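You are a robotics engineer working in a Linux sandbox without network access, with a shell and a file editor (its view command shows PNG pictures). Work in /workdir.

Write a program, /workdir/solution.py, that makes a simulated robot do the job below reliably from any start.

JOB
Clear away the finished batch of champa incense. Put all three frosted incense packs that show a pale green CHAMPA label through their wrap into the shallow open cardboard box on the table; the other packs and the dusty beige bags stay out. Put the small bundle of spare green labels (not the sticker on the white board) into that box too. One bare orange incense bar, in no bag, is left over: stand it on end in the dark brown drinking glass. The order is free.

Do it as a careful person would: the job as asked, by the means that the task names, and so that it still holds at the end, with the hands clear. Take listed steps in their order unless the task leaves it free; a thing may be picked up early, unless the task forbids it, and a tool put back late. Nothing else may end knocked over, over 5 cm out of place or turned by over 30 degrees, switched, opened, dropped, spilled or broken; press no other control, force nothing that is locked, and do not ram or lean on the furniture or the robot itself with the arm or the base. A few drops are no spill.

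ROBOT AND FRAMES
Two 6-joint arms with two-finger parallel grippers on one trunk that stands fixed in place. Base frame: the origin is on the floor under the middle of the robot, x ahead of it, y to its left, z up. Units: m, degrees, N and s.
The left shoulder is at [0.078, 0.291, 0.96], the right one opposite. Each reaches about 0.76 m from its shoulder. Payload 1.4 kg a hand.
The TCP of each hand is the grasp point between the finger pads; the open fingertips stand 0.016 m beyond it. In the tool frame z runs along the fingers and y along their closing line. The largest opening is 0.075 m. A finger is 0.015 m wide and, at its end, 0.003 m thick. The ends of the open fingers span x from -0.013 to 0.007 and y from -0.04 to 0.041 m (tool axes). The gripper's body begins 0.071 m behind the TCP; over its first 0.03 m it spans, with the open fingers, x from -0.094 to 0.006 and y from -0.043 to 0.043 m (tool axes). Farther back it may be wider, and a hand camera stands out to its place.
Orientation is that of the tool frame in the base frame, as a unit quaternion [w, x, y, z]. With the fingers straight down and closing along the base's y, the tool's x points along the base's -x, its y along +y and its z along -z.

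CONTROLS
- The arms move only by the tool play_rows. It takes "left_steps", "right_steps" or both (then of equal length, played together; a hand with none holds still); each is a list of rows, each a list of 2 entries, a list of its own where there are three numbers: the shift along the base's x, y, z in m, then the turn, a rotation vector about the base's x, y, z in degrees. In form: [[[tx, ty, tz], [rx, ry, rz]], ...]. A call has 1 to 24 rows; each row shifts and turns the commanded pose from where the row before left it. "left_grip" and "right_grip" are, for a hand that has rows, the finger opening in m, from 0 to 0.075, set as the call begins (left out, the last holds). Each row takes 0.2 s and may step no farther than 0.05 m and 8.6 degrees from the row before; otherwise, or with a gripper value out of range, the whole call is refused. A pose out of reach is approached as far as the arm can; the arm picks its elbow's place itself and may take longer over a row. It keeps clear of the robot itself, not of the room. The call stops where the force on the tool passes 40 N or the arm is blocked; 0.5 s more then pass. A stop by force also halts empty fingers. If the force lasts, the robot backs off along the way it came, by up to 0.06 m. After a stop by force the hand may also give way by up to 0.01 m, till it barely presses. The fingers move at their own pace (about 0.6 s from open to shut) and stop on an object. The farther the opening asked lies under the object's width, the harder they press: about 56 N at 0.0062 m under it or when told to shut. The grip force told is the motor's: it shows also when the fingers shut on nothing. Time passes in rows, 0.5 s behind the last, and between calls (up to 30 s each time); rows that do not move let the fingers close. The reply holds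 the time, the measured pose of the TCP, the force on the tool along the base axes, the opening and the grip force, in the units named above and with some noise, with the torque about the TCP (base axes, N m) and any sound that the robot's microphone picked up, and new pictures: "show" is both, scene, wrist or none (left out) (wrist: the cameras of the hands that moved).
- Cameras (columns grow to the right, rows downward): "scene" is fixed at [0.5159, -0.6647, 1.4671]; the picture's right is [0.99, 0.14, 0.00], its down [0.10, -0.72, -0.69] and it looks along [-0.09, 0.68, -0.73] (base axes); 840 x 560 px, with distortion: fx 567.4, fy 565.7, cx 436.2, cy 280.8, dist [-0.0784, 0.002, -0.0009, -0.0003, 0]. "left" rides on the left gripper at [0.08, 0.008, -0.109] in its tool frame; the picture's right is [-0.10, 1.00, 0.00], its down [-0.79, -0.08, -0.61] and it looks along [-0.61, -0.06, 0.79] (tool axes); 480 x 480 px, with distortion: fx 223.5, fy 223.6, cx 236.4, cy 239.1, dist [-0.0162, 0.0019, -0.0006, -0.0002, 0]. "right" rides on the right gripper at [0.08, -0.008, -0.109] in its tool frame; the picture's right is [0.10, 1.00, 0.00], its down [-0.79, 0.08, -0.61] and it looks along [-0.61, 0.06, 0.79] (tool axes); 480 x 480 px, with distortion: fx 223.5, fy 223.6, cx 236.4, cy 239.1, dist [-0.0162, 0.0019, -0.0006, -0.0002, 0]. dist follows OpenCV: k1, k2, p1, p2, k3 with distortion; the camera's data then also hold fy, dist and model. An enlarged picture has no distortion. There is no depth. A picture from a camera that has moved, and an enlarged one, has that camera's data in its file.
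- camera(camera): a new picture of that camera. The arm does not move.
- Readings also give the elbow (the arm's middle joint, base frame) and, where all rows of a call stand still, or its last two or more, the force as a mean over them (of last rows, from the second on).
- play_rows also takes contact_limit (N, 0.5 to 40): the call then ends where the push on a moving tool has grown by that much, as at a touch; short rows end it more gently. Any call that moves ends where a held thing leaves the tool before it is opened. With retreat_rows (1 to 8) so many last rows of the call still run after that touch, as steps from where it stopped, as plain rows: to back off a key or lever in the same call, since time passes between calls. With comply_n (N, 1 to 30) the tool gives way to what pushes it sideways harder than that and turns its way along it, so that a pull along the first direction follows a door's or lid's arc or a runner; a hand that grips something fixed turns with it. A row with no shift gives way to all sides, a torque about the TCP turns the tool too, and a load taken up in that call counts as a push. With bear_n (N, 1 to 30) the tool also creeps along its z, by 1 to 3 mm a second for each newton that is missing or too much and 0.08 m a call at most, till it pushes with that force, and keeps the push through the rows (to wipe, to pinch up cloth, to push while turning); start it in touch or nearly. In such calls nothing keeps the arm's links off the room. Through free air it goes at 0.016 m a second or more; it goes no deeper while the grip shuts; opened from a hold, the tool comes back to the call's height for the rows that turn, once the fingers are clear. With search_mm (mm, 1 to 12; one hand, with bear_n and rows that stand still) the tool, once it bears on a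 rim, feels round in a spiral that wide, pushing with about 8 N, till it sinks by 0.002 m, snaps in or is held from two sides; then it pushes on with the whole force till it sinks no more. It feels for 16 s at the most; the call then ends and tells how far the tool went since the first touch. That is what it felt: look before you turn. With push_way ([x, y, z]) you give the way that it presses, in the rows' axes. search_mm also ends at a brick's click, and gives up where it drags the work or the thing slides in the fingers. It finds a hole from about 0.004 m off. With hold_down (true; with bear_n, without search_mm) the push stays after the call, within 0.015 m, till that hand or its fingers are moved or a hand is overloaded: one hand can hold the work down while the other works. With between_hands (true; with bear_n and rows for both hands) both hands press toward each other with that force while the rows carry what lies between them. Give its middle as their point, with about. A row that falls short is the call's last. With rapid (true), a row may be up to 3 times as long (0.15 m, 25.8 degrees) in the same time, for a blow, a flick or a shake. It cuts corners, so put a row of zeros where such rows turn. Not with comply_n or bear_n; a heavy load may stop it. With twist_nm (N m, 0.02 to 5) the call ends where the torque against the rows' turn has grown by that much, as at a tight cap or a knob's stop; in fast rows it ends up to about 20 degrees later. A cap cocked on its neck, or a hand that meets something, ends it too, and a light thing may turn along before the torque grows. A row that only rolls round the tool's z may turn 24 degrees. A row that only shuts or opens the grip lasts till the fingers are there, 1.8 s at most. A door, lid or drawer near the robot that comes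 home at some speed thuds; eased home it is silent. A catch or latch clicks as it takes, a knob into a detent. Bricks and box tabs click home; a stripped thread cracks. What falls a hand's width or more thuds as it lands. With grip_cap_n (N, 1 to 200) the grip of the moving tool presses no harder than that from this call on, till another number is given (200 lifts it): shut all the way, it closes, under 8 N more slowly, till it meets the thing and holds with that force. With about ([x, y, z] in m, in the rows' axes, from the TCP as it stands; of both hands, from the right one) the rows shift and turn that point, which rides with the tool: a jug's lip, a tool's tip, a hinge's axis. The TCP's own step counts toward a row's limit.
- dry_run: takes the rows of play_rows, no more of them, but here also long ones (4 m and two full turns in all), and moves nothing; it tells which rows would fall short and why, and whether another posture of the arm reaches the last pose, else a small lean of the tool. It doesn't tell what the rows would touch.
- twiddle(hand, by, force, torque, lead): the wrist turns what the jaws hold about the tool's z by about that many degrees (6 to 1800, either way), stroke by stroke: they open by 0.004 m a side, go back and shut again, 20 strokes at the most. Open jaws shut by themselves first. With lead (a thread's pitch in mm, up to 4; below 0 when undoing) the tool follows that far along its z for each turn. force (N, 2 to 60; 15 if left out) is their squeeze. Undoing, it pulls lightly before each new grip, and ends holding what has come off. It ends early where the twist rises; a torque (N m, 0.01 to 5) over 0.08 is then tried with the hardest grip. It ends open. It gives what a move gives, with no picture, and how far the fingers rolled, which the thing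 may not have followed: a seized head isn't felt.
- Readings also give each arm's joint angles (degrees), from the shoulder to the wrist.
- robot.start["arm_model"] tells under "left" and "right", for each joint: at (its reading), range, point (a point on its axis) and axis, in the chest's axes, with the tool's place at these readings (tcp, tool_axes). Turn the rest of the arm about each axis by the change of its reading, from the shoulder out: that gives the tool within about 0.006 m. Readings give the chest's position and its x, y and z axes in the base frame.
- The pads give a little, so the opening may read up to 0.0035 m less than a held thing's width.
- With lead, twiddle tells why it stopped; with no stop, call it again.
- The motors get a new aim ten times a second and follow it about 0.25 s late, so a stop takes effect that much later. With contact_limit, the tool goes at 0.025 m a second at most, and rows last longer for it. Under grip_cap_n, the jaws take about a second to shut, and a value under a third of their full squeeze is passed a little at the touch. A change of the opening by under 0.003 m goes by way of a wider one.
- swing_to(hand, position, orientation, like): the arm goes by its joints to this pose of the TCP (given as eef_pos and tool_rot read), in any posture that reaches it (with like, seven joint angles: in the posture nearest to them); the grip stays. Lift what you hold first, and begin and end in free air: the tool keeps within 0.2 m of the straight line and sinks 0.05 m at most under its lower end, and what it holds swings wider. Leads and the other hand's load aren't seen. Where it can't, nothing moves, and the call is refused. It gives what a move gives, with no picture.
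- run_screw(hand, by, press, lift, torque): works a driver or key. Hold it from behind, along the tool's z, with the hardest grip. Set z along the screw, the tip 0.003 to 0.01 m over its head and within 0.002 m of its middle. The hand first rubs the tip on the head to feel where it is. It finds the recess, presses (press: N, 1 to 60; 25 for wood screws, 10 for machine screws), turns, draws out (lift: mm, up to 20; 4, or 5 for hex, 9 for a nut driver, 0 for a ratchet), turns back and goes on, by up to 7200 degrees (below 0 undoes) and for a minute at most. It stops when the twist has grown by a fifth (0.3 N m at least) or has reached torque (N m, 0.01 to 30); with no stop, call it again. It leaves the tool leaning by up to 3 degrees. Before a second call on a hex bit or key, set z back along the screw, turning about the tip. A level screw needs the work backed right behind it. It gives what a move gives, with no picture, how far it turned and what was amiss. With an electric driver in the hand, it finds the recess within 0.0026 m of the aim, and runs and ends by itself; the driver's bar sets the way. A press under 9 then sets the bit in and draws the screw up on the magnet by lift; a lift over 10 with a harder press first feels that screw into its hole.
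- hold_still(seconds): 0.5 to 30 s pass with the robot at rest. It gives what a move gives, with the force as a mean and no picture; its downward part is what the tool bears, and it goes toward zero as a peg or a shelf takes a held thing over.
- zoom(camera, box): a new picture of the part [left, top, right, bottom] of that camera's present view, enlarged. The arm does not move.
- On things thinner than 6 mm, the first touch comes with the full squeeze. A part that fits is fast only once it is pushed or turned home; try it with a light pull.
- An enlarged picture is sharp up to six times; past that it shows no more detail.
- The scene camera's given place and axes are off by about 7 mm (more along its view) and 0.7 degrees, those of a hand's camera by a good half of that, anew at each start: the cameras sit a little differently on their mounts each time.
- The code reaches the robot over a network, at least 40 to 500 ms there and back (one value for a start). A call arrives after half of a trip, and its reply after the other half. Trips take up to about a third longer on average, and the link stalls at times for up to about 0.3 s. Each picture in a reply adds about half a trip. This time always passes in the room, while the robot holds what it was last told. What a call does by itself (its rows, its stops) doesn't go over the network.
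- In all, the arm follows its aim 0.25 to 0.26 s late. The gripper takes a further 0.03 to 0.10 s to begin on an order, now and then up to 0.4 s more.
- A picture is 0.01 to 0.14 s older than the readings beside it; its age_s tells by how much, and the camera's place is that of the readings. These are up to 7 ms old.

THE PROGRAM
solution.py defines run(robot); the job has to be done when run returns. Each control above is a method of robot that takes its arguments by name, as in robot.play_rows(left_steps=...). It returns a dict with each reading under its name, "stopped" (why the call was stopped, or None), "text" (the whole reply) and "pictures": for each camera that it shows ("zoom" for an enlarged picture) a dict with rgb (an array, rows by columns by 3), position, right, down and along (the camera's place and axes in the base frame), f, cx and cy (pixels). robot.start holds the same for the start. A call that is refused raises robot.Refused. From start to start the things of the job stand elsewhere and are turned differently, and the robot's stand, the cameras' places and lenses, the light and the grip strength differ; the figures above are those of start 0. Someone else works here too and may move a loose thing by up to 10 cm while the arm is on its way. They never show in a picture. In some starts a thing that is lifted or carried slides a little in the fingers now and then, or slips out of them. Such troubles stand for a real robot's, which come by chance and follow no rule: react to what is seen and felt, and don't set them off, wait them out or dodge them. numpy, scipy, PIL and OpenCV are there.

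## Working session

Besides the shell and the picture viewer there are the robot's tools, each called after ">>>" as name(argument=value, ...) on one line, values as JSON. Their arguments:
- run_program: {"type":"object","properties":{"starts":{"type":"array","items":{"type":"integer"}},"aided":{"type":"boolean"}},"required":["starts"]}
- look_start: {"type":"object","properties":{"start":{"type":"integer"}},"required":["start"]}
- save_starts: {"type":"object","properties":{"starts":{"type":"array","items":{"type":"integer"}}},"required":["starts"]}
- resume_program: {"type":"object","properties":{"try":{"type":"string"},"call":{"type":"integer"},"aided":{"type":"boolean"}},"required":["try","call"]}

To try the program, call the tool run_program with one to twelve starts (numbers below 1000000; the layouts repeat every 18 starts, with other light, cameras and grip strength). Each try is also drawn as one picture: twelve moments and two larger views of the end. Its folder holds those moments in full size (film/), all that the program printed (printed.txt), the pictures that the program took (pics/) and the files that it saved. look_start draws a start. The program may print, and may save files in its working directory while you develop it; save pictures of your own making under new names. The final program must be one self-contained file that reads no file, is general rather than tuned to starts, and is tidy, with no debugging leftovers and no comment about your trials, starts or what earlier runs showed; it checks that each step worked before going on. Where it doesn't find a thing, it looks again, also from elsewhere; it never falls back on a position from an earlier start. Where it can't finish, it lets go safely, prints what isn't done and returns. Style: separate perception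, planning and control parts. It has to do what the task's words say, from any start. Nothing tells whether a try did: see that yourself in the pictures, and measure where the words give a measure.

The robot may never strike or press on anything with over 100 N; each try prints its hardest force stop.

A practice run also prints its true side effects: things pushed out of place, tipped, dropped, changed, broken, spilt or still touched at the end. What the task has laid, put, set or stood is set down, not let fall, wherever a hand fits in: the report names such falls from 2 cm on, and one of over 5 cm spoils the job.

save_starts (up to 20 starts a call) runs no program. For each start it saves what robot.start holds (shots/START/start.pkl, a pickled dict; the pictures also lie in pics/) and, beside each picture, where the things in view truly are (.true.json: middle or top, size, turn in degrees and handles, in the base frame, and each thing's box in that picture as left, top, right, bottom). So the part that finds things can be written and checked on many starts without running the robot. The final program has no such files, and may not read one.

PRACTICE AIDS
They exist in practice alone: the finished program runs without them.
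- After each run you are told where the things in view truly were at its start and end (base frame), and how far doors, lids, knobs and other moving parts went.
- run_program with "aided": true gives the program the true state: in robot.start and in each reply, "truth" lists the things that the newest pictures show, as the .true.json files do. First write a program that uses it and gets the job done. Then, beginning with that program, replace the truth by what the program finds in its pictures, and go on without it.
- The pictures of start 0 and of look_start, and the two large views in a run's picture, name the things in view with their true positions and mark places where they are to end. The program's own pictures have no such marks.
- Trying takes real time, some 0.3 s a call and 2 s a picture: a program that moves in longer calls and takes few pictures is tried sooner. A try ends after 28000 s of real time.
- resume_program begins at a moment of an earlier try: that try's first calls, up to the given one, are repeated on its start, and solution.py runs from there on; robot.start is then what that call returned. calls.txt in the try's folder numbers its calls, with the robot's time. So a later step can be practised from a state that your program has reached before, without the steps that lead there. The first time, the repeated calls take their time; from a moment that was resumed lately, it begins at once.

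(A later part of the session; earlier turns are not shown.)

```bash
cd /workdir; cat src/35_survey*
```

```text
# ======================================================================================
# Perception: keeping track of the whole table
# ======================================================================================

@dataclass
class Scene:
    """What is known of the table."""
    edge: float
    clutter: Clutter
    viewpoint: np.ndarray
    box: Thing = None
    glass: Thing = None
    bowls: list = field(default_factory=list)
    loose: list = field(default_factory=list)        # things of the job that lie on the table
    boxed: list = field(default_factory=list)        # those that lie in the box
    bar_stands: bool = False
    dropped: set = field(default_factory=set)        # kinds of which one has slipped from the fingers

    @property
    def area(self):
        return self.edge + 0.01, 0.8, -0.55, 0.42

    def to_do(self, kind):
        """How many things of a kind are not yet where they belong."""
        done = sum(thing.kind == kind for thing in self.boxed) + (kind == "bar" and self.bar_stands)
        return COUNTS[kind] - done

    def unseen(self):
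        """The kinds of things that are needed and have not been found."""
        lost = [kind for kind in COUNTS if sum(thing.kind == kind for thing in self.loose) < self.to_do(kind)]
        return lost + [kind for kind in ("box", "glass") if getattr(self, kind) is None]

    def things(self):
        return [thing for thing in (self.box, self.glass, *self.bowls, *self.loose) if thing]


COUNTS = {"bar": 1, "pack": 3, "bundle": 1}


def turned_like(thing, earlier):
    """The same pose, with the one of its two headings that is nearer to the earlier one."""
    return replace(thing, heading=earlier.heading + wrap(thing.heading - earlier.heading, np.pi))


class Eyes:
    """Takes and reads the pictures."""

    def __init__(self, robot):
        self.robot = robot
        self.rigs = {name: Rig() for name in ("scene",) + HANDS}
        self.registration = Registration(self.rigs)
        self.scene = self.overview = None
        self.reply, self.close_ups = robot.start, []
        self.freshest = {}                   # for each camera, the highest freshness of a pack so far

    def view(self, reply, camera):
        if camera == "scene":
            self.reply, self.close_ups = reply, []
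        return View(reply["pictures"][camera], camera, self.rigs[camera], reply)

    def calibrate(self, reply, hand_views):
        overview = self.view(reply, "scene")
        self.registration.calibrate(overview, hand_views)
        edge = find_table_edge([overview, *hand_views])
        self.scene = Scene(edge, Clutter(edge), overview.pose()[0])

    def located(self, reply, hand, held=None):
        """A hand's picture with its true pose; `held` are tool-frame points of a thing in that hand."""
        view = self.view(reply, hand)
        if held is not None:
            view.hide(view.tool[0] + held @ view.tool[1].T, 20, np.zeros(6))
        self.registration.locate(self.overview, view)
        return view

    def close_up(self, view, points):
        """An enlarged part of the newest scene picture that shows these points."""
        if view.camera != "scene":
            return view
        for close in self.close_ups:
            pixels = close.project(points)
            if (pixels > 0).all() and (pixels < close.pixels.shape[1::-1]).all():
                return close
        pixels, whole = view.project(points), np.array(view.pixels.shape[1::-1])
        size = whole * np.clip((1.5 * np.ptp(pixels, axis=0) / whole).max(), 0.25, 1)
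        corner = np.clip((pixels.min(0) + pixels.max(0) - size) / 2, 0, whole - size)
        zoom = self.robot.zoom(camera="scene", box=[int(v) for v in (*corner, *(corner + size))])
        self.close_ups.append(View(zoom["pictures"]["zoom"], "scene", self.rigs["scene"], self.reply))
        return self.close_ups[-1]

    def survey(self, reply, hand_views=()):
        """Take stock in a scene picture with the arms out of the way, and in hand pictures.

        What looks as it did is kept, and the rest is sought all over the table.
        """
        scene, self.overview = self.scene, self.view(reply, "scene")
        views = [self.overview, *hand_views]
        self.find_holders(views)
        self._find_bowls(views)
        alike = {thing: likeness(thing.view, self.overview, thing) if thing.view.camera == "scene" else 1.0
                 for thing in scene.loose}
        scene.loose = [thing for thing, value in alike.items() if value > 0.95]
        doubtful = [thing for thing, value in alike.items() if 0.65 < value <= 0.95]
        for kind in ("pack", "bar", "bundle"):
            for view in views:
                if kind in scene.unseen():
                    self._add(self._find(view, kind))
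        self._add(doubtful)
        scene.clutter.update(self.overview, hand_views, scene.things())

    def find_holders(self, views):
        """Find the box and the glass; what lies in the box goes with it."""
        scene, area = self.scene, (self.scene.edge, 0.8, -0.45, 0.4)
        old, box, glass = scene.box, None, None
        for view in views:
            box = box or (old and refit(view, old)) or find_box(view, area)
            near = find_rings(view, "glass", around(scene.glass.centre, 0.012), 0.45) if scene.glass else []
            glass = glass or next(iter(near or find_round(view, "glass", area)), None)
        if old and box:
            box = turned_like(box, old)
            scene.boxed = [replace(t, centre=box.centre + old.local(t.centre) @ box.axes,
                                   heading=t.heading + box.heading - old.heading) for t in scene.boxed]
        scene.box, scene.glass = box or old, glass or scene.glass

    def _find_bowls(self, views):
        scene = self.scene
        for view in views:
            for bowl in find_round(view, "bowl", scene.area):
                others = [b for b in scene.bowls if np.linalg.norm(b.centre - bowl.centre) > 0.13]
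                apart = not scene.glass or scene.glass.outside(bowl.centre) > bowl.size[0] / 2
                if apart and bowl.score > 0.6 and (view is self.overview or len(others) == len(scene.bowls) < 2):
                    scene.bowls = others + [bowl]

    def _add(self, things):
        for thing in things:
            if thing.kind in self.scene.unseen() and self._is_new(thing):
                self.scene.loose.append(thing)

    def _is_new(self, thing):
        """Whether this is not a part of something known; only what was dropped may lie on or in that."""
        scene = self.scene
        if any(overlap(thing, other) for other in scene.loose + scene.boxed if other.kind == thing.kind):
            return False
        return thing.kind in scene.dropped or all(
            other.outside(thing.centre) > 0 for other in scene.things() if other is not scene.glass)

    def _find(self, view, kind):
        """The things of a kind that a view shows and that are not yet known, likeliest first."""
        rough = [thing for thing in search(view, kind, self.scene.area, 12)
                 if thing.score > 0.7 * MODELS[kind].least and self._is_new(thing)]
        rough = self._fresh(view, rough)[:5] if kind == "pack" else rough[:2]
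        found = [refit(self.close_up(view, block_points(t, 0.025)), self._settled(t)) for t in rough]
        found = distinct([replace(t, view=view) for t in found if t and t.score > MODELS[kind].sure])
        return sorted(found, key=lambda t: t.foot)

    def _settled(self, thing):
        box = self.scene.box
        return replace(thing, foot=BOX_FLOOR if box and box.outside(thing.centre) < 0 else TABLE_Z)

    def _fresh(self, view, packs):
        """Those that are not dusty bags with a greenish stain."""
        values = [pack_freshness(view, pack) for pack in packs]
        best = max([self.freshest.get(view.camera, -1)] + [v for v, p in zip(values, packs) if p.score > 0.5])
        self.freshest[view.camera] = best
        return [pack for pack, value in zip(packs, values) if value > best - 0.15]

    def confirm(self, thing, close, whole):
        """The exact pose of a thing that a hand hovers over, or None if it is no longer there."""
        found = refit(close, thing, 0.03)
        if found and found.score > 0.6 * thing.score:
            along, across = thing.local(found.centre)
            if abs(along) < 0.016 and abs(across) < 0.012:
                share = 1.0 if thing.kind == "bundle" else 0.5
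                return replace(thing, centre=thing.centre + [share * along, across] @ thing.axes,
                               heading=turned_like(found, thing).heading)
            if found.score > 0.9 * thing.score:
                return None
        alike = max(likeness(thing.view, close, thing, 0.006), likeness(thing.view, whole, thing) - 0.2)
        return thing if alike > 0.45 else None

    def bar_foot_error(self, view, foot, top):
        """The true place of a hanging bar's foot less the expected one, or None if it is not seen."""
        points = np.array([foot, top])[:, None] + 0.045 * np.vstack([np.eye(3), -np.eye(3)])
        shift, score = find_bar_foot(self.close_up(view, points.reshape(-1, 3)), foot, top)
        return shift if score > 0.3 else None

    def bar_is_in_glass(self, view):
        tall = replace(self.scene.glass, size=(0.1, 0.1, 0.18))
        return bar_in_glass(self.close_up(view, block_points(tall)), self.scene.glass) > 0.3
```

```bash
cd /workdir; cat src/40_planning*
```

```text
# ======================================================================================
# Planning: clearances, grasps, goals and routes
# ======================================================================================

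@dataclass(frozen=True)
class Action:
    """A push, or a carry to the thing's goal ("put") or to a handier place ("shift").

    Poses are (position, axes).  `grasp` is the tool's pose in the frame of the thing, whose
    origin is the middle of its underside; `goal` is that frame's pose at the end.
    """
    kind: str
    thing: Thing
    hand: str
    grasp: tuple
    width: float                             # of the thing between the fingers
    opening: float
    goal: tuple
    cost: float
    hover: float                             # how high over the thing the hand comes and leaves


JOINT_LIMITS = np.array([(-100, 110), (-50, 105), (36, 155), (-82, 83), (20, 160), (-112, 112)]).T * DEG
JOINT_COMFORT = np.array([(-70, 80), (-30, 85), (52, 130), (-68, 72), (45, 135), (-90, 90)]).T * DEG
POSTS = ((0.0, 0.0, 0.06), (0.06, 0.3, 0.07), (0.06, -0.3, 0.07))      # the trunk and the arms' feet
HOVER = {"table": 0.07, "box": 0.10, "glass": 0.175}                   # heights of the straight moves
RELEASE_SLACK = 0.005
PUSH_OPENING = 0.008
WORST_COST = 14.0


def frame(thing):
    return at_height(thing.centre, thing.foot), turn(thing.heading * UP)


def compose(outer, inner):
    """A pose given in the frame of another one, in the base frame."""
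    return outer[0] + (outer[1] @ inner[0][..., None])[..., 0], outer[1] @ inner[1]


def raised(pose, height):
    return pose[0] + np.asarray(height)[..., None] * UP, pose[1]


def pick_out(poses, index):
    return poses[0][index], poses[1][index]


def table_of(*values):
    """Every combination of the values, as one array for each."""
    return np.array(list(itertools.product(*values)), float).T


def outline(size):
    """Points round and along the underside of a block, in its own frame."""
    along = np.linspace(-0.5, 0.5, int(size[0] / 0.02) + 2) * size[0]
    return np.array([(x, y, 0.0) for x in along for y in (-size[1] / 2, 0, size[1] / 2)])


def hand_shape():
    """Spheres on a shut hand: x, y, z, radius, and the side of the finger that each rides on."""
    spheres = []
    for side, z in itertools.product((-1, 1), (0.016, 0.008, 0.0, -0.01, -0.02, -0.04, -0.055)):
        low, high, thickness = (np.interp(-z, -FINGER_SECTIONS[:, 0], FINGER_SECTIONS[:, k]) for k in (1, 2, 3))
        for x in np.linspace(low, high, int((high - low) / 0.03) + 2):
            spheres += [(x, side * y, z, 0.0, side) for y in ((0.0, thickness) if z >= 0 else (thickness,))]
    spheres += [(x, y, -0.085, 0.012, 0) for x in (-0.086, -0.058, -0.03, -0.002) for y in (-0.04, 0, 0.04)]
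    spheres += [(-0.044, 0, -0.12, 0.035, 0), (-0.044, 0, -0.166, 0.07, 0), (-0.044, 0, -0.24, 0.055, 0),
                (0.03, 0, -0.122, 0.014, 0), (0.058, 0, -0.122, 0.014, 0), (*HAND_CAMERA, 0.024, 0)]
    return np.array(spheres)


HAND_SHAPE = hand_shape()


def hand_points(pose, opening):
    local = HAND_SHAPE[:, :3] + np.asarray(opening)[..., None, None] / 2 * HAND_SHAPE[:, 4:] * [0, 1, 0]
    return pose[0][..., None, :] + local @ np.swapaxes(pose[1], -1, -2)


def held_points(action):
    """The outline of a held thing in the tool frame."""
    return (outline(action.thing.size) - action.grasp[0]) @ action.grasp[1]


def joint_cost(joints):
    """Nothing in comfort, one for each joint at its limit, and no end beyond it or out of reach."""
    strain = np.maximum(((joints[..., None, :] - JOINT_COMFORT) / (JOINT_LIMITS - JOINT_COMFORT)).max(-2), 0)
    return np.where((strain <= 1).all(-1), (strain ** 2).sum(-1), np.inf)


class Room:
    """The things on the table as layers: each a raster of distances, a height and a wanted gap."""

    GRID = Grid.over((-0.08, 0.9, -0.6, 0.6), 0.002)
    FLAT, CLUTTER, BOWLS, BOX, GLASS, POSTS, BOXED, TABLE = range(8)
    WANTED = np.array([0.007, 0.007, 0.025, 0.025, 0.045, 0.03, 0.02, 0.025], np.float32)
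    COSTLY = np.array([0.001, 0.001, 0.011, 0.013, 0.025, 0.015, 0.008, 0.011], np.float32)
    MOST = np.array([5, 4] + [np.inf] * 6, np.float32)

    def __init__(self, scene, without=None):
        places = self.GRID.places()
        flat = [thing for thing in scene.loose if thing is not without]

        def nearest(things):
            return np.min([thing.outside(places) for thing in things if thing] + [np.ones(self.GRID.shape)], 0)

        def top(things, least):
            return max([thing.foot + thing.size[2] for thing in things if thing] + [TABLE_Z + least])

        cells = np.moveaxis(scene.clutter.grid.cell(places), -1, 0)
        taken = ndimage.map_coordinates(scene.clutter.taken, cells, order=0)
        clutter = (ndimage.distance_transform_edt(~taken) - ndimage.distance_transform_edt(taken)) * self.GRID.step
        filled = all(thing.kind != "bar" for thing in scene.loose)
        posts = np.min([np.linalg.norm(places - post[:2], axis=-1) - post[2] for post in POSTS], 0)
        layers = [(nearest(flat), top(flat, 0.014)), (clutter, TABLE_Z + 0.022),
                  (nearest(scene.bowls), top(scene.bowls, 0) + 0.002),
                  (np.abs(nearest([scene.box]) + BOX_WALL / 2) - BOX_WALL / 2, top([scene.box], 0)),
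                  (nearest([scene.glass]) - 0.012 * filled, top([scene.glass], 0.175 * filled)),
                  (posts, SHOULDER[2] + 0.04), (nearest(scene.boxed), top(scene.boxed, 0)),
                  (-np.ones(self.GRID.shape), TABLE_Z)]
        self.distances = np.dstack([distance for distance, _ in layers]).astype(np.float32)
        self.tops = np.array([height for _, height in layers], np.float32)

    def gaps(self, points):
        """The distance of each point from each layer."""
        cells = np.clip(np.rint(self.GRID.cell(points)).astype(int), 0, np.array(self.GRID.shape) - 1)
        beside = self.distances[cells[..., 0], cells[..., 1]]
        above = points[..., 2:].astype(np.float32) - self.tops
        return np.where((beside > 0) & (above > 0), np.hypot(beside, above), np.maximum(beside, above))

    def price(self, gaps):
        """The cost of the least gaps to the layers: nothing where wanted, one where costly."""
        lack = np.maximum(self.WANTED - gaps, 0) / (self.WANTED - self.COSTLY)
        return np.minimum(lack ** 3, self.MOST).sum(-1)

    def hand_gaps(self, pose, opening, touching):
        """A hand's least gaps; if `touching`, its fingers may meet the table and what is boxed."""
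        gaps = self.gaps(hand_points(pose, opening)) - HAND_SHAPE[:, 3:4].astype(np.float32)
        if touching:
            gaps[..., HAND_SHAPE[:, 4] != 0, self.BOXED:] = 1
        return gaps.min(-2)

    def hidden(self, places, viewpoint):
        """The share of places on the table that the box or the glass hides from a viewpoint."""
        points = at_height(places, TABLE_Z + 0.01)[..., None, :]
        rays = (viewpoint - points) / (viewpoint[2] - points[..., 2:])
        gaps = self.gaps(points + rays * np.arange(0, 0.115, 0.005)[:, None])
        return (gaps[..., [self.BOX, self.GLASS]].min((-1, -2)) < 0.003).mean(-1)


def finger_poses(places, heading, pitch, roll=0.0):
    """Tool poses whose fingertips stand on the table at the places of a thing's frame."""
    axes = tool_axes(heading, pitch, roll)
    tips = np.array([(x, 0, z) for z, *ends, _ in FINGER_SECTIONS[:2] for x in ends])
    position = at_height(places, 0) - axes @ [-0.002, 0, 0.009]
    position[:, 2] = -(axes[:, 2] @ tips.T).min(1)
    return position, axes


@dataclass(frozen=True)
class Grasps:
    """Ways to pinch a thing: the tool's poses in its frame, the widths pinched, and their costs."""
    poses: tuple
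    widths: np.ndarray
    costs: np.ndarray

    # For each kind the distances from its middle with their costs, and degrees of (skew, side lean).
    OFFSETS = {"pack": {0.0: 0.0, 0.012: 0.1, 0.024: 0.4, 0.034: 1.0}, "bundle": {0.0: 0.0, 0.007: 0.5},
               "bar": {0.0: 0.0, 0.03: 0.05, 0.058: 0.1, 0.064: 0.3, 0.07: 1.0}}
    SLANTS = {"pack": ((0, 7),), "bundle": ((9, 0), (18, 0)), "bar": ((0, 11), (0, 20))}

    @classmethod
    def of(cls, thing, plain=False):
        offsets = cls.OFFSETS[thing.kind]
        slants = [(0, 0)] + [(s * a, s * b) for a, b in cls.SLANTS[thing.kind] for s in (-1, 1) if not plain]
        offset, quarter, pitch, slant = table_of(
            sorted({*offsets, *(-o for o in offsets)}), range(0, 4, 1 if thing.kind == "bundle" else 2),
            np.arange(-21, 52, 3 if thing.kind == "bundle" and not plain else 6), range(len(slants)))
        skew, roll = np.array(slants)[slant.astype(int)].T * DEG
        heading = quarter * np.pi / 2
        costs = np.array([offsets[abs(o)] for o in offset]) + (pitch / 55) ** 2 + (skew / 0.3) ** 2 + np.abs(roll)
        widths = np.where(quarter % 2, *thing.size[:2]) + 0.016 * np.abs(skew)
        return cls(finger_poses(offset[:, None] * unit(heading), heading + skew, pitch * DEG, roll), widths, costs)

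    def some(self, index):
        return Grasps(pick_out(self.poses, index), self.widths[index], self.costs[index])


def level_poses(places, headings, foot):
    return at_height(places, foot), turn(headings[:, None] * UP)


def outlines(poses, size):
    return poses[0][:, None] + outline(size) @ np.swapaxes(poses[1], -1, -2)


def box_goals(scene, room, thing):
    """Poses in the box and their costs: clear of the walls, and beside the others if it can be."""
    box, long = scene.box, thing.kind == "pack"
    along, across, angle = table_of(np.linspace(-1, 1, 3) * (0.014 if long else 0.06),
                                    np.linspace(-1, 1, 7) * 0.046, np.arange(0, 360, 10 if long else 15) * DEG)
    poses = level_poses(box.centre + np.c_[along, across] @ box.axes, box.heading + angle, BOX_FLOOR)
    points = outlines(poses, thing.size)
    walls = np.where(np.arange(8) == room.BOX, -box.outside(points).max(1, keepdims=True) - BOX_WALL, 1)
    lane = 0.046 if len(scene.boxed) < 2 else 0.0
    cost = room.price(walls) + long * (np.abs(wrap(angle, np.pi)) + 12 * np.abs(np.abs(across) - lane))
    crowded = np.zeros(len(cost))
    for other in scene.boxed:
        gap = other.outside(points).min(1)
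        crowded = np.maximum(crowded, np.clip((0.012 - gap) / 0.012, 0, 1))
        poses[0][:, 2] = np.maximum(poses[0][:, 2], (gap < 0.002) * (other.foot + other.size[2]))
    cost += 0.8 * crowded + 20 * (poses[0][:, 2] - BOX_FLOOR)
    keep = np.argsort(cost)[:300]
    return pick_out(poses, keep), cost[keep]


def glass_goals(scene, bar):
    """Poses of the bar on end in the glass, better where the hand does not hide it."""
    heading, end, lean = table_of(np.arange(0, 360, 8) * DEG, (-1, 1), np.array([-4, 0, 4, 8]) * DEG)
    ahead = at_height(unit(heading), 0)
    up = np.cos(lean)[:, None] * UP + np.sin(lean)[:, None] * ahead
    back = np.sin(lean)[:, None] * UP - np.cos(lean)[:, None] * ahead
    length = end[:, None] * up
    foot = at_height(scene.glass.centre, GLASS_FLOOR) - 0.04 * lean[:, None] * ahead
    middle = foot + bar.size[0] / 2 * up - bar.size[2] / 2 * back
    sight = scene.viewpoint[:2] - scene.glass.centre
    behind = np.clip(-unit(heading) @ sight / np.linalg.norm(sight) - 0.5, 0, 0.35) / 0.35
    return (middle, np.stack([length, np.cross(back, length), back], -1)), (lean / 0.14) ** 2 + behind


def rests_safely(scene, centres, ends):
    """Whether a thing with these middles and outlines is well on the table and off the robot."""
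    return (centres[..., 0] > scene.edge + 0.035) & (ends[..., 0].min(-1) > STAND_EDGE + 0.005)


def table_goals(scene, room, thing, count=360):
    """Free places on the table, in the scene camera's sight, where a thing may be laid down."""
    random = np.random.default_rng(0)
    places = random.uniform((scene.edge + 0.04, -0.35), (0.62, 0.36), (12000, 2))
    poses = level_poses(places, random.uniform(0, 2 * np.pi, len(places)), TABLE_Z)
    points = outlines(poses, thing.size)
    gaps = room.gaps(points).min(1) - 0.014
    gaps[:, room.BOXED:] = 1
    overhang = np.maximum(scene.edge + 0.01 - points[..., 0].min(1), 0)
    cost = room.price(gaps) + (overhang / 0.05) ** 2
    free = (cost < 1.5) & rests_safely(scene, places, points) & (scene.box.outside(places) > 0)
    keep = np.flatnonzero(free)[:count]
    return pick_out(poses, keep), cost[keep] + 2 * room.hidden(points[keep, ::4], scene.viewpoint)


class Planner:
    """Chooses the next action; `offsets` tell for each arm how its joints differ from their readings."""

    ORDER = {"bar": 0.0, "pack": 2.5, "bundle": 6.0}
    DETOUR = 1.2

    def __init__(self, scene, offsets, failures):
        self.scene, self.offsets, self.failures = scene, offsets, failures
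        self.random = np.random.default_rng(sum(failures.values()))

    def next_action(self):
        options = [action for thing in self.scene.loose for action in self._options(thing)
                   if action.cost < WORST_COST]
        return min(options, default=None, key=lambda a: (
            a.cost + self.ORDER[a.thing.kind] + self.failures[a.thing.kind] * self.random.random()))

    def new_goal(self, action, kinds):
        """Where to go with a thing that is already held: the best goal for these kinds of carry."""
        room = Room(self.scene, action.thing)
        held = Grasps(pick_out(action.grasp, None), np.array([action.width]), np.zeros(1))
        for kind in kinds:
            goals, cost, hover = (self._final_goals if kind == "put" else self._table_goals)(room, action.thing)
            cost = cost + self._laying(room, action.hand, goals, held, hover)[:, 0]
            if (cost < WORST_COST).any():
                return replace(action, kind=kind, goal=pick_out(goals, cost.argmin()), cost=cost.min())
        return None

    def lookout(self, place):
        """A hand and its pose for looking down on a place of the table."""
        room = Room(self.scene)
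        z, short, heading, pitch = table_of((0.96, 1.0), (0.0, 0.05, 0.1, 0.2), np.arange(-90, 91, 15) * DEG,
                                            np.arange(-10, 31, 10) * DEG)
        poses = (at_height(place - (short + 0.2 * np.tan(pitch))[:, None] * unit(heading), z),
                 tool_axes(heading, pitch))
        costs = np.array([self._standing(room, hand, poses, MAX_OPENING, 0.0) for hand in HANDS])
        costs += 10 * short + 5 * (z - 0.96) + pitch ** 2 + 0.1 * heading ** 2
        hand, best = np.unravel_index(costs.argmin(), costs.shape)
        return HANDS[hand], pick_out(poses, best)

    def _options(self, thing):
        room, plain = Room(self.scene, thing), Grasps.of(thing, plain=True)
        picks = {hand: self._good_picks(room, hand, thing) for hand in HANDS}

        def carries(kind, goals, goal_costs, hover):
            for hand, (grasps, openings) in picks.items():
                costs = self._laying(room, hand, goals, grasps, hover) + goal_costs[:, None]
                if np.isfinite(costs).any():
                    goal, grasp = np.unravel_index(costs.argmin(), costs.shape)
                    yield Action(kind, thing, hand, pick_out(grasps.poses, grasp), float(grasps.widths[grasp]),
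                                 float(openings[grasp]), pick_out(goals, goal), float(costs.min()),
                                 self._hover(thing))

        goals, goal_costs, hover = self._final_goals(room, thing)
        options = list(carries("put", goals, goal_costs, hover))
        puts = {hand: (self._laying(room, hand, goals, plain, hover) + goal_costs[:, None]).min(0) for hand in HANDS}
        least = min(costs.min() for costs in puts.values())
        if any(action.cost < least + self.DETOUR for action in options):
            return options
        spots, spot_costs, hover = self._table_goals(room, thing)
        onward = np.min([(self._laying(room, hand, spots, replace(plain, costs=puts[hand]), hover)).min(1)
                         for hand in HANDS], 0)
        options += carries("shift", spots, spot_costs + onward + self.DETOUR, hover)
        if thing.kind == "pack":
            options += self._pushes(room, thing, least + 2 * self.DETOUR)
        return options

    def _hover(self, thing):
        return HOVER["box" if self.scene.box.outside(thing.centre) < 0 else "table"]

    def _shaken(self, costs, thing):
        """After failures with a kind of thing, the choices for it are shaken up."""
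        return costs + 0.4 * self.failures[thing.kind] * self.random.random(len(costs))

    def _final_goals(self, room, thing):
        bar = thing.kind == "bar"
        goals, costs = glass_goals(self.scene, thing) if bar else box_goals(self.scene, room, thing)
        return goals, self._shaken(costs, thing), HOVER["glass" if bar else "box"]

    def _table_goals(self, room, thing):
        goals, costs = table_goals(self.scene, room, thing)
        return goals, self._shaken(costs, thing), HOVER["table"]

    def _standing(self, room, hand, poses, opening, hover):
        """The cost of coming straight down into each of the tool poses."""
        cost = np.maximum(*(joint_cost(arm_joints(hand, *raised(poses, height)) - self.offsets[hand])
                            for height in (0.0, hover)))
        opening = np.broadcast_to(opening, cost.shape)
        reached = np.argwhere(np.isfinite(cost))
        for first in range(0, len(reached), 1000):
            some = tuple(reached[first:first + 1000].T)
            cost[some] += room.price(room.hand_gaps(pick_out(poses, some), opening[some], touching=True))
        return cost

    def _picking(self, room, hand, thing, grasps):
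        """For each grasp its cost where the thing lies, and the opening to come down with."""
        poses = compose(frame(thing), grasps.poses)
        openings = np.minimum(grasps.widths + 2 * np.array([[0.016], [0.011], [0.008], [0.005]]), MAX_OPENING)
        costs = np.array([self._standing(room, hand, poses, opening, self._hover(thing)) for opening in openings])
        upper_tip = (openings + grasps.widths) / 2 * poses[1][:, 2, 1]
        costs += grasps.costs + (0.01 / (openings - grasps.widths)) ** 3 + (upper_tip / 0.005) ** 2
        return costs.min(0), openings[costs.argmin(0), np.arange(len(grasps.widths))]

    def _good_picks(self, room, hand, thing):
        """The grasps worth a closer look, with their openings."""
        grasps = Grasps.of(thing)
        costs, openings = self._picking(room, hand, thing, grasps)
        costs = self._shaken(costs, thing)
        good = np.argsort(costs)[:min(250, (costs < min(costs.min() + 2.5, WORST_COST)).sum())]
        return replace(grasps, costs=costs).some(good), openings[good]

    def _laying(self, room, hand, goals, grasps, hover):
        """The cost of each goal (rows) with each grasp (columns)."""
        poses = compose(pick_out(goals, np.s_[:, None]), grasps.poses)
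        return self._standing(room, hand, poses, grasps.widths + 2 * RELEASE_SLACK, hover) + grasps.costs

    def _pushes(self, room, pack, onward):
        """Ways to slide a pack lengthwise out from between its neighbours."""
        whole, plain = Room(self.scene), Grasps.of(pack, plain=True)
        touching = sum(other is not pack and other.outside(pack.spine()).min() < pack.size[1] / 2 + 0.012
                       for other in self.scene.loose)
        options = []
        for way, distance in itertools.product((-1, 1), (0.08, 0.1, 0.12, 0.14)):
            moved = replace(pack, centre=pack.centre + way * distance * pack.axes[0])
            if not rests_safely(self.scene, moved.centre, moved.corners()):
                continue
            swept = replace(moved, size=(pack.size[0], pack.size[1] - 0.026, 0))
            lane = room.gaps(outlines(pick_out(frame(swept), None), swept.size)[0]).min(0)
            lane[room.BOXED:] = 1
            later = min(self._picking(room, hand, moved, plain)[0].min() for hand in HANDS)
            shared = onward + room.price(lane) + later + 3 * distance - 0.5 * touching
            gap, quarter, pitch = table_of((0.018, 0.026), (0, 2), np.arange(0, 41, 5))
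            fingers = finger_poses(np.outer(pack.size[0] / 2 + gap, (-way, 0)), quarter * np.pi / 2, pitch * DEG)
            start = compose(frame(pack), fingers)
            travel = way * (distance + gap - 0.004)[:, None] * at_height(pack.axes[0], 0)
            for hand in HANDS:
                cost = shared + (pitch / 55) ** 2 + np.max([self._standing(
                    whole if share == 0 else room, hand, (start[0] + share * travel, start[1]), PUSH_OPENING,
                    HOVER["table"]) for share in (0, 0.33, 0.67, 1)], 0)
                best = cost.argmin()
                end = replace(pack, centre=pack.centre + travel[best, :2])
                options.append(Action("push", pack, hand, pick_out(fingers, best), 0.0, PUSH_OPENING,
                                      frame(end), float(cost[best]), HOVER["table"]))
        return options


def straight(hand, first, second, count=12):
    """The joint angles along a straight line from one tool pose to another."""
    shares = np.linspace(0, 1, count + 1)[:, None]
    return arm_joints(hand, first[0] + shares * (second[0] - first[0]),
                      turn(shares * turn_between(first[1], second[1])) @ first[1])


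def find_route(room, hand, start, goal, offsets, opening, held=None):
    """A short path of joint angles that keeps the hand, and what it holds, well clear of things."""
    random = np.random.default_rng(0)
    shares = np.linspace(0, 1, 40)[:, None]
    bezier = np.hstack([(1 - shares) ** 3, 3 * shares * (1 - shares) ** 2, 3 * shares ** 2 * (1 - shares), shares ** 3])
    margin = 0.018 * np.minimum(1, 8 * np.minimum(shares, 1 - shares))
    best = between(start, goal, 4)
    for spread in (16 * DEG, 10 * DEG, 5 * DEG, 3 * DEG):
        noise = random.normal(0, spread, (80, 4, 6)) * random.random((80, 1, 1))
        noise += random.normal(0, spread, (80, 4, 1)) * [0, -1, 0, 1, 0, 0]
        noise[0] = noise[:, 0] = noise[:, 3] = 0
        paths = bezier @ (best + noise)
        position, axes = arm_pose(hand, paths)
        gaps = room.hand_gaps((position, axes), opening, touching=False)
        if held is not None:
            gaps = np.minimum(gaps, room.gaps(position[..., None, :] + held @ np.swapaxes(axes, -1, -2)).min(-2))
        gaps[..., :room.BOWLS] -= 0.012
        risk = room.price(gaps - margin) + np.minimum(joint_cost(paths - offsets), 20)
        length = np.linalg.norm(np.diff(paths, axis=1), axis=-1).sum(1)
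        best = best + noise[np.argmin(4 * risk.mean(1) + 0.5 * risk.max(1) + 0.5 * length)]
    return bezier @ best
```

```bash
cd /workdir; cat src/50_control* src/60_job*
```

```text
# ======================================================================================
# Control
# ======================================================================================

class Trouble(Exception):
    """A step has not worked out."""


class Body:
    """Moves the arms along paths of true joint angles and minds what they have been told."""

    ROW_SHIFT, ROW_TURN, MOST_ROWS = 0.046, 8 * DEG, 24
    STILL = [[0.0, 0.0, 0.0], [0.0, 0.0, 0.0]]
    SAG = 0.012                              # how far a soft arm stays behind when it turns to rise
    TOUCH = 7.0                              # newtons; friction alone seldom changes by as much

    def __init__(self, robot, rigs):
        self.robot, self.rigs, self.reply = robot, rigs, robot.start
        self.aims = {hand: read_pose(robot.start, hand) for hand in HANDS}
        self.posture_errors = {hand: np.zeros(6) for hand in HANDS}

    def offsets(self, hand):
        return self.rigs[hand].error + self.posture_errors[hand]

    def joints(self, hand):
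        return arm_joints(hand, *read_pose(self.reply, hand)) + self.offsets(hand)

    def pose(self, hand):
        return arm_pose(hand, self.joints(hand))

    def width(self, hand):
        return self.reply[hand + "_grip_width"]

    def follow(self, paths, grips=None, show="none", pace=1.0):
        """Play a path for one hand or for both; the hands come to rest before a picture."""
        rows = {hand: self._rows(hand, path, pace) for hand, path in paths.items()}
        count = max(map(len, rows.values())) + (1 if show == "none" else 2)
        calls = np.array_split(np.arange(count), -(-count // self.MOST_ROWS))
        for part in calls:
            steps = {hand: [own[k] if k < len(own) else self.STILL for k in part] for hand, own in rows.items()}
            if self._play(steps, grips or {}, show=show if part is calls[-1] else "none"):
                raise Trouble(self.reply["stopped"].split(";")[0])
        return self.reply

    def move(self, hand, pose, **options):
        return self.follow({hand: straight(hand, self.pose(hand), pose)}, **options)

    def grip(self, hand, opening):
        self._play({hand: [self.STILL]}, {hand: opening})
        return self.width(hand)

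    def rise(self, hand, height):
        """Go straight up, as far as the arm reaches."""
        start = self.pose(hand)
        path = straight(hand, start, raised(start, height + self.SAG))
        reached = np.isfinite(path).all(1).cumprod().sum()
        if reached > 1:
            self.follow({hand: path[:reached]})

    def touch_down(self, hand, pose, beyond):
        """Feel down to a pose, and at most so far beyond it; tells how far above it the hand has stopped.

        Friction keeps the joints behind their command, so that lag is measured and made up for.
        It can also feign a touch, so an early one counts only if the hand gets no farther.
        """
        height = self.pose(hand)[0][2] - pose[0][2]
        self.move(hand, raised(pose, height - 0.012))
        lag = arm_joints(hand, *self.aims[hand]) - arm_joints(hand, *read_pose(self.reply, hand))
        for _ in range(6):
            before = self.pose(hand)[0][2] - pose[0][2]
            rows = self._rows(hand, straight(hand, raised(pose, before), raised(pose, -beyond)) + lag, 0.25)
            touched = self._play({hand: rows[:self.MOST_ROWS]}, {}, contact_limit=self.TOUCH)
            height = self.pose(hand)[0][2] - pose[0][2]
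            if not touched or height < 0.002 or height > before - 0.003:
                break
        return height

    def _rows(self, hand, path, pace):
        joints = np.vstack([arm_joints(hand, *self.aims[hand]), path[1:] - self.offsets(hand)])
        if not np.isfinite(joints).all():
            raise Trouble("a pose is out of reach")
        position, axes = arm_pose(hand, joints)
        effort = np.maximum(np.linalg.norm(np.diff(position, axis=0), axis=1) / self.ROW_SHIFT,
                            Rotation.from_matrix(axes[1:] @ axes[:-1].transpose(0, 2, 1)).magnitude() / self.ROW_TURN)
        progress = np.r_[0, np.cumsum(effort / pace + 1e-9)]
        marks = np.linspace(0, progress[-1], int(np.ceil(progress[-1])) + 1)
        position, axes = arm_pose(hand, np.array([np.interp(marks, progress, angles) for angles in joints.T]).T)
        return [[(position[k + 1] - position[k]).tolist(), (turn_between(axes[k], axes[k + 1]) / DEG).tolist()]
                for k in range(len(marks) - 1)]

    def _play(self, steps, grips, **options):
        """Play rows; tells whether the call was stopped."""
        options.update({hand + "_steps": rows for hand, rows in steps.items()})
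        options.update({hand + "_grip": float(opening) for hand, opening in grips.items()})
        try:
            self.reply = self.robot.play_rows(**options)
        except self.robot.Refused as refusal:
            raise Trouble(f"a move was refused ({refusal})") from refusal
        for hand, rows in steps.items():
            for shift, rotation in rows:
                position, axes = self.aims[hand]
                self.aims[hand] = position + shift, turn(np.array(rotation) * DEG) @ axes
            if self.reply["stopped"] or any(key.startswith(hand + " hand out of reach") for key in self.reply):
                self.aims[hand] = read_pose(self.reply, hand)
        return bool(self.reply["stopped"])


# ======================================================================================
# The job
# ======================================================================================

class Job:
    """Looks, does the best next action, and looks again, until all is done."""

    MOST_ACTIONS, MOST_FAILURES = 36, 12
    PARK = (0.24, 0.44, 1.0)                 # the left hand's; the right one's is opposite
    FIRST_LOOK = {"left": (0.43, 0.16, 0.94), "right": (0.35, -0.2, 0.96)}
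    LOOKOUTS = ((0.45, 0.1), (0.42, -0.2), (0.62, -0.05), (0.55, 0.25), (0.3, 0.0), (0.55, -0.35))
    LAST_LOOK = 0.03                         # how high over its grasp a hand takes its last picture
    GRIP_WIDTHS = {"bar": (0.007, 0.02), "pack": (0.026, 0.048), "bundle": (0.026, 0.054)}

    def __init__(self, robot):
        self.eyes = Eyes(robot)
        self.body = Body(robot, self.eyes.rigs)
        self.failures = dict.fromkeys(COUNTS, 0)
        self.unconfirmed = []
        self.held = None

    @property
    def scene(self):
        return self.eyes.scene

    def work(self):
        self.get_bearings()
        lookouts = list(self.LOOKOUTS)
        for _ in range(self.MOST_ACTIONS):
            if not self.undone() or sum(self.failures.values()) >= self.MOST_FAILURES:
                return
            action = self.planner().next_action() if self.scene.box and self.scene.glass else None
            if action:
                self.attempt(action)
                lookouts = list(self.LOOKOUTS)
            elif lookouts:
                self.scene.loose = [thing for thing in self.scene.loose if thing.view.camera != "scene"]
                self.look_at(lookouts.pop(0))
            else:
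                return

    def undone(self):
        return [kind for kind in COUNTS if self.scene is None or self.scene.to_do(kind)]

    def planner(self):
        return Planner(self.scene, {hand: self.eyes.rigs[hand].error for hand in HANDS}, self.failures)

    def note(self, trouble, kind):
        print(f"The {kind} needs another try: {trouble}.")
        self.failures[kind] += 1

    # ---- looking ----

    def get_bearings(self):
        """Calibrate the cameras against each other and take stock of the table."""
        views = [self.eyes.view(self.body.reply, hand) for hand in HANDS]
        reply = self.move_both({h: (np.array(self.FIRST_LOOK[h]), tool_axes(0.0)) for h in HANDS}, "wrist")
        views += [self.eyes.view(reply, hand) for hand in HANDS]
        reply = self.move_both({hand: self.park_pose(hand) for hand in HANDS}, "scene")
        self.eyes.calibrate(reply, views)
        self.eyes.survey(reply, views[::-1])

    def look_at(self, place):
        """Take stock again, with a hand's picture of a place besides."""
        hand, pose = self.planner().lookout(np.asarray(place))
        view = self.eyes.located(self.travel(hand, pose, MAX_OPENING, "wrist"), hand)
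        self.eyes.survey(self.park(hand), [view])

    def locate_hand(self, reply, hand):
        view = self.eyes.located(reply, hand, held_points(self.held) if self.held else None)
        self.body.posture_errors[hand] = view.own_error
        return view

    def holders_moved(self, view):
        before = self.scene.box, self.scene.glass
        self.eyes.find_holders([view])
        return any(np.abs(old.corners() - new.corners()).max() > 0.012
                   for old, new in zip(before, (self.scene.box, self.scene.glass)))

    # ---- moving ----

    def move_both(self, poses, show):
        """Take both hands, high over everything, to their poses."""
        return self.body.follow({hand: between(self.body.joints(hand), arm_joints(hand, *pose), 30)
                                 for hand, pose in poses.items()}, show=show)

    def travel(self, hand, pose, opening, show):
        """Go through the air to a pose; the fingers go to the opening, if one is given."""
        self.body.posture_errors[hand] = np.zeros(6)
        room = Room(self.scene, self.held and self.held.thing)
        route = find_route(room, hand, self.body.joints(hand), arm_joints(hand, *pose), self.body.offsets(hand),
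                           opening or self.body.width(hand), self.held and held_points(self.held))
        return self.body.follow({hand: route}, {hand: opening} if opening else {}, show)

    def park_pose(self, hand):
        return np.array(self.PARK) * [1, SIDE[hand], 1], tool_axes(0.0, 15 * DEG)

    def park(self, hand):
        try:
            return self.travel(hand, self.park_pose(hand), None, "scene")
        except Trouble:
            self.body.rise(hand, 0.08)
            return self.travel(hand, self.park_pose(hand), None, "scene")

    # ---- actions ----

    def attempt(self, action):
        """Do an action, get the arm out of the way, and see what has come of it."""
        hand, thing = action.hand, action.thing
        placed, moved = None, False
        try:
            pose = self.approach(action)
            (self.push if action.kind == "push" else self.pick)(action, pose)
            moved = True
            if self.held:
                placed = self.carry(hand)
        except Trouble as trouble:
            self.note(trouble, thing.kind)
            self.back_off(hand)
        if moved or thing.view.camera != "scene":
            self.scene.loose.remove(thing)
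        reply = self.park(hand)
        if placed:
            self.check_placed(placed, self.eyes.view(reply, "scene"))
        self.eyes.survey(reply)
        if thing.kind in self.scene.dropped and thing.kind in self.scene.unseen():
            self.look_at(self.scene.box.centre)

    def approach(self, action):
        """Go close above the thing and look again; gives the tool's pose for where it truly lies."""
        hand, thing = action.hand, action.thing
        pose = compose(frame(thing), action.grasp)
        reply = self.travel(hand, raised(pose, action.hover), action.opening, "both")
        self.scene.clutter.clear([self.locate_hand(reply, hand)], self.scene.things())
        if self.holders_moved(self.eyes.view(reply, "scene")):
            raise Trouble("the box or the glass has been moved")
        reply = self.body.move(hand, raised(pose, self.LAST_LOOK), show="both")
        close = self.eyes.view(reply, hand)
        close.own_error = self.body.posture_errors[hand]
        found = self.eyes.confirm(thing, close, self.eyes.view(reply, "scene"))
        if found is None and not any(np.linalg.norm(thing.centre - c) < 0.006 for c in self.unconfirmed):
            self.unconfirmed.append(thing.centre)
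            raise Trouble("it is not where it was seen")
        return compose(frame(found or thing), action.grasp)

    def push(self, action, start):
        hand = action.hand
        if self.body.touch_down(hand, start, 0.012) > 0.011:
            raise Trouble("the fingers have not got down behind it")
        end = start[0] + action.goal[0] - frame(action.thing)[0]
        self.body.move(hand, (at_height(end, self.body.pose(hand)[0][2]), start[1]), pace=0.45)
        self.body.rise(hand, action.hover)

    def pick(self, action, pose):
        hand, (least, most) = action.hand, self.GRIP_WIDTHS[action.thing.kind]
        if self.body.touch_down(hand, pose, 0.014) > 0.013:
            raise Trouble("the fingers have not got down beside it")
        if not least < self.body.grip(hand, 0.0) < most:
            self.body.grip(hand, action.opening)
            raise Trouble("the fingers have not closed on it")
        self.held = action

    def still_holds(self):
        if self.held and self.body.width(self.held.hand) < self.GRIP_WIDTHS[self.held.thing.kind][0]:
            self.scene.dropped.add(self.held.thing.kind)
            self.held = None
        return bool(self.held)

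    def check_held(self):
        if not self.still_holds():
            raise Trouble("it has slipped from the fingers")

    def carry(self, hand):
        """Lift the held thing and set it down at its goal; gives it if it now is where it belongs."""
        self.body.rise(hand, self.held.hover)
        for _ in range(3):
            self.check_held()
            action = self.held
            where = "table" if action.kind == "shift" else "glass" if action.thing.kind == "bar" else "box"
            pose = compose(action.goal, action.grasp)
            reply = self.travel(hand, raised(pose, HOVER[where]), None, "both")
            self.check_held()
            whole = self.eyes.view(reply, "scene")
            if not self.holders_moved(whole):
                break
            self.held = self.planner().new_goal(action, (action.kind, "shift")) or action
        else:
            raise Trouble("its place keeps changing")
        if where == "glass":
            pose = self.aim_bar(action, pose, whole)
        else:
            self.locate_hand(reply, hand)
        self.set_down(hand, pose, where)
        position, axes = action.goal
        heading = np.arctan2(axes[1, 0], axes[0, 0])
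        return replace(action.thing, centre=position[:2], heading=heading, foot=position[2]) if where != "table" else None

    def aim_bar(self, action, pose, view):
        """Bring the hanging bar's foot over the middle of the glass; gives the corrected goal of the tool."""
        hand, (length, _, height) = action.hand, action.thing.size
        ends = (np.array([(-length, 0, height), (length, 0, height)]) / 2 - action.grasp[0]) @ action.grasp[1]
        ends = ends[np.argsort(ends @ pose[1][2])]
        for above in (0.155, None):
            position, axes = self.body.pose(hand)
            error = self.eyes.bar_foot_error(view, *(position + ends @ axes.T))
            if error is None:
                raise Trouble("its foot is not seen over the glass")
            corrected = pose[0] - error, pose[1]
            if above:
                view = self.eyes.view(self.body.move(hand, raised(corrected, above), show="scene"), "scene")
        return corrected

    def set_down(self, hand, pose, where):
        expected = 0.0 if where == "glass" else self.held.goal[0][2] - TABLE_Z
        height = self.body.touch_down(hand, pose, expected + 0.022)
        self.check_held()
        if expected + height > (0.03 if where == "table" else 0.052):
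            raise Trouble("something is in the way where it should go")
        self.let_go(hand, 0.014 if where == "glass" else RELEASE_SLACK)
        self.body.rise(hand, min(HOVER[where], 0.1))

    def let_go(self, hand, slack):
        self.body.grip(hand, min(self.body.width(hand) + 0.002 + 2 * slack, MAX_OPENING))
        self.held = None

    def back_off(self, hand):
        """After trouble: rise clear of everything, and lay what is still held down on the table."""
        for _ in range(3):
            try:
                position, axes = self.body.pose(hand)
                held = held_points(self.held) if self.still_holds() else [(0, 0, FINGER_TIP)]
                clear = HOVER["glass" if self.held and self.held.thing.kind == "bar" else "box"]
                self.body.rise(hand, max(TABLE_Z + clear - (position + held @ axes.T)[:, 2].min(), 0.0))
                if self.held:
                    spare = self.planner().new_goal(self.held, ("shift", "put")) or self.held
                    self.held = replace(spare, hover=0.0)
                    self.carry(hand)
                return
            except Trouble as trouble:
                self.note(trouble, self.held.thing.kind if self.held else "pack")
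        self.put_down_here()

    def put_down_here(self):
        """The last resort: lower what is held until it rests on something, and let go."""
        if self.still_holds():
            hand = self.held.hand
            position, axes = self.body.pose(hand)
            self.body.touch_down(hand, (at_height(position, TABLE_Z + FINGER_TIP), axes), 0.01)
            self.let_go(hand, RELEASE_SLACK)
            self.body.rise(hand, HOVER["box"])

    def check_placed(self, thing, view):
        self.eyes.find_holders([view])
        if thing.kind == "bar":
            self.scene.bar_stands = self.eyes.bar_is_in_glass(view)
            return
        share = covers_box_floor(view, self.scene.box, thing)
        if share is None or share > 0.2:
            self.scene.boxed.append(thing)


def run(robot):
    job = Job(robot)
    try:
        job.work()
    except Trouble as trouble:
        print(f"The job cannot go on: {trouble}.")
        job.put_down_here()
    for kind in job.undone():
        print(f"Not done: {kind}.")
```

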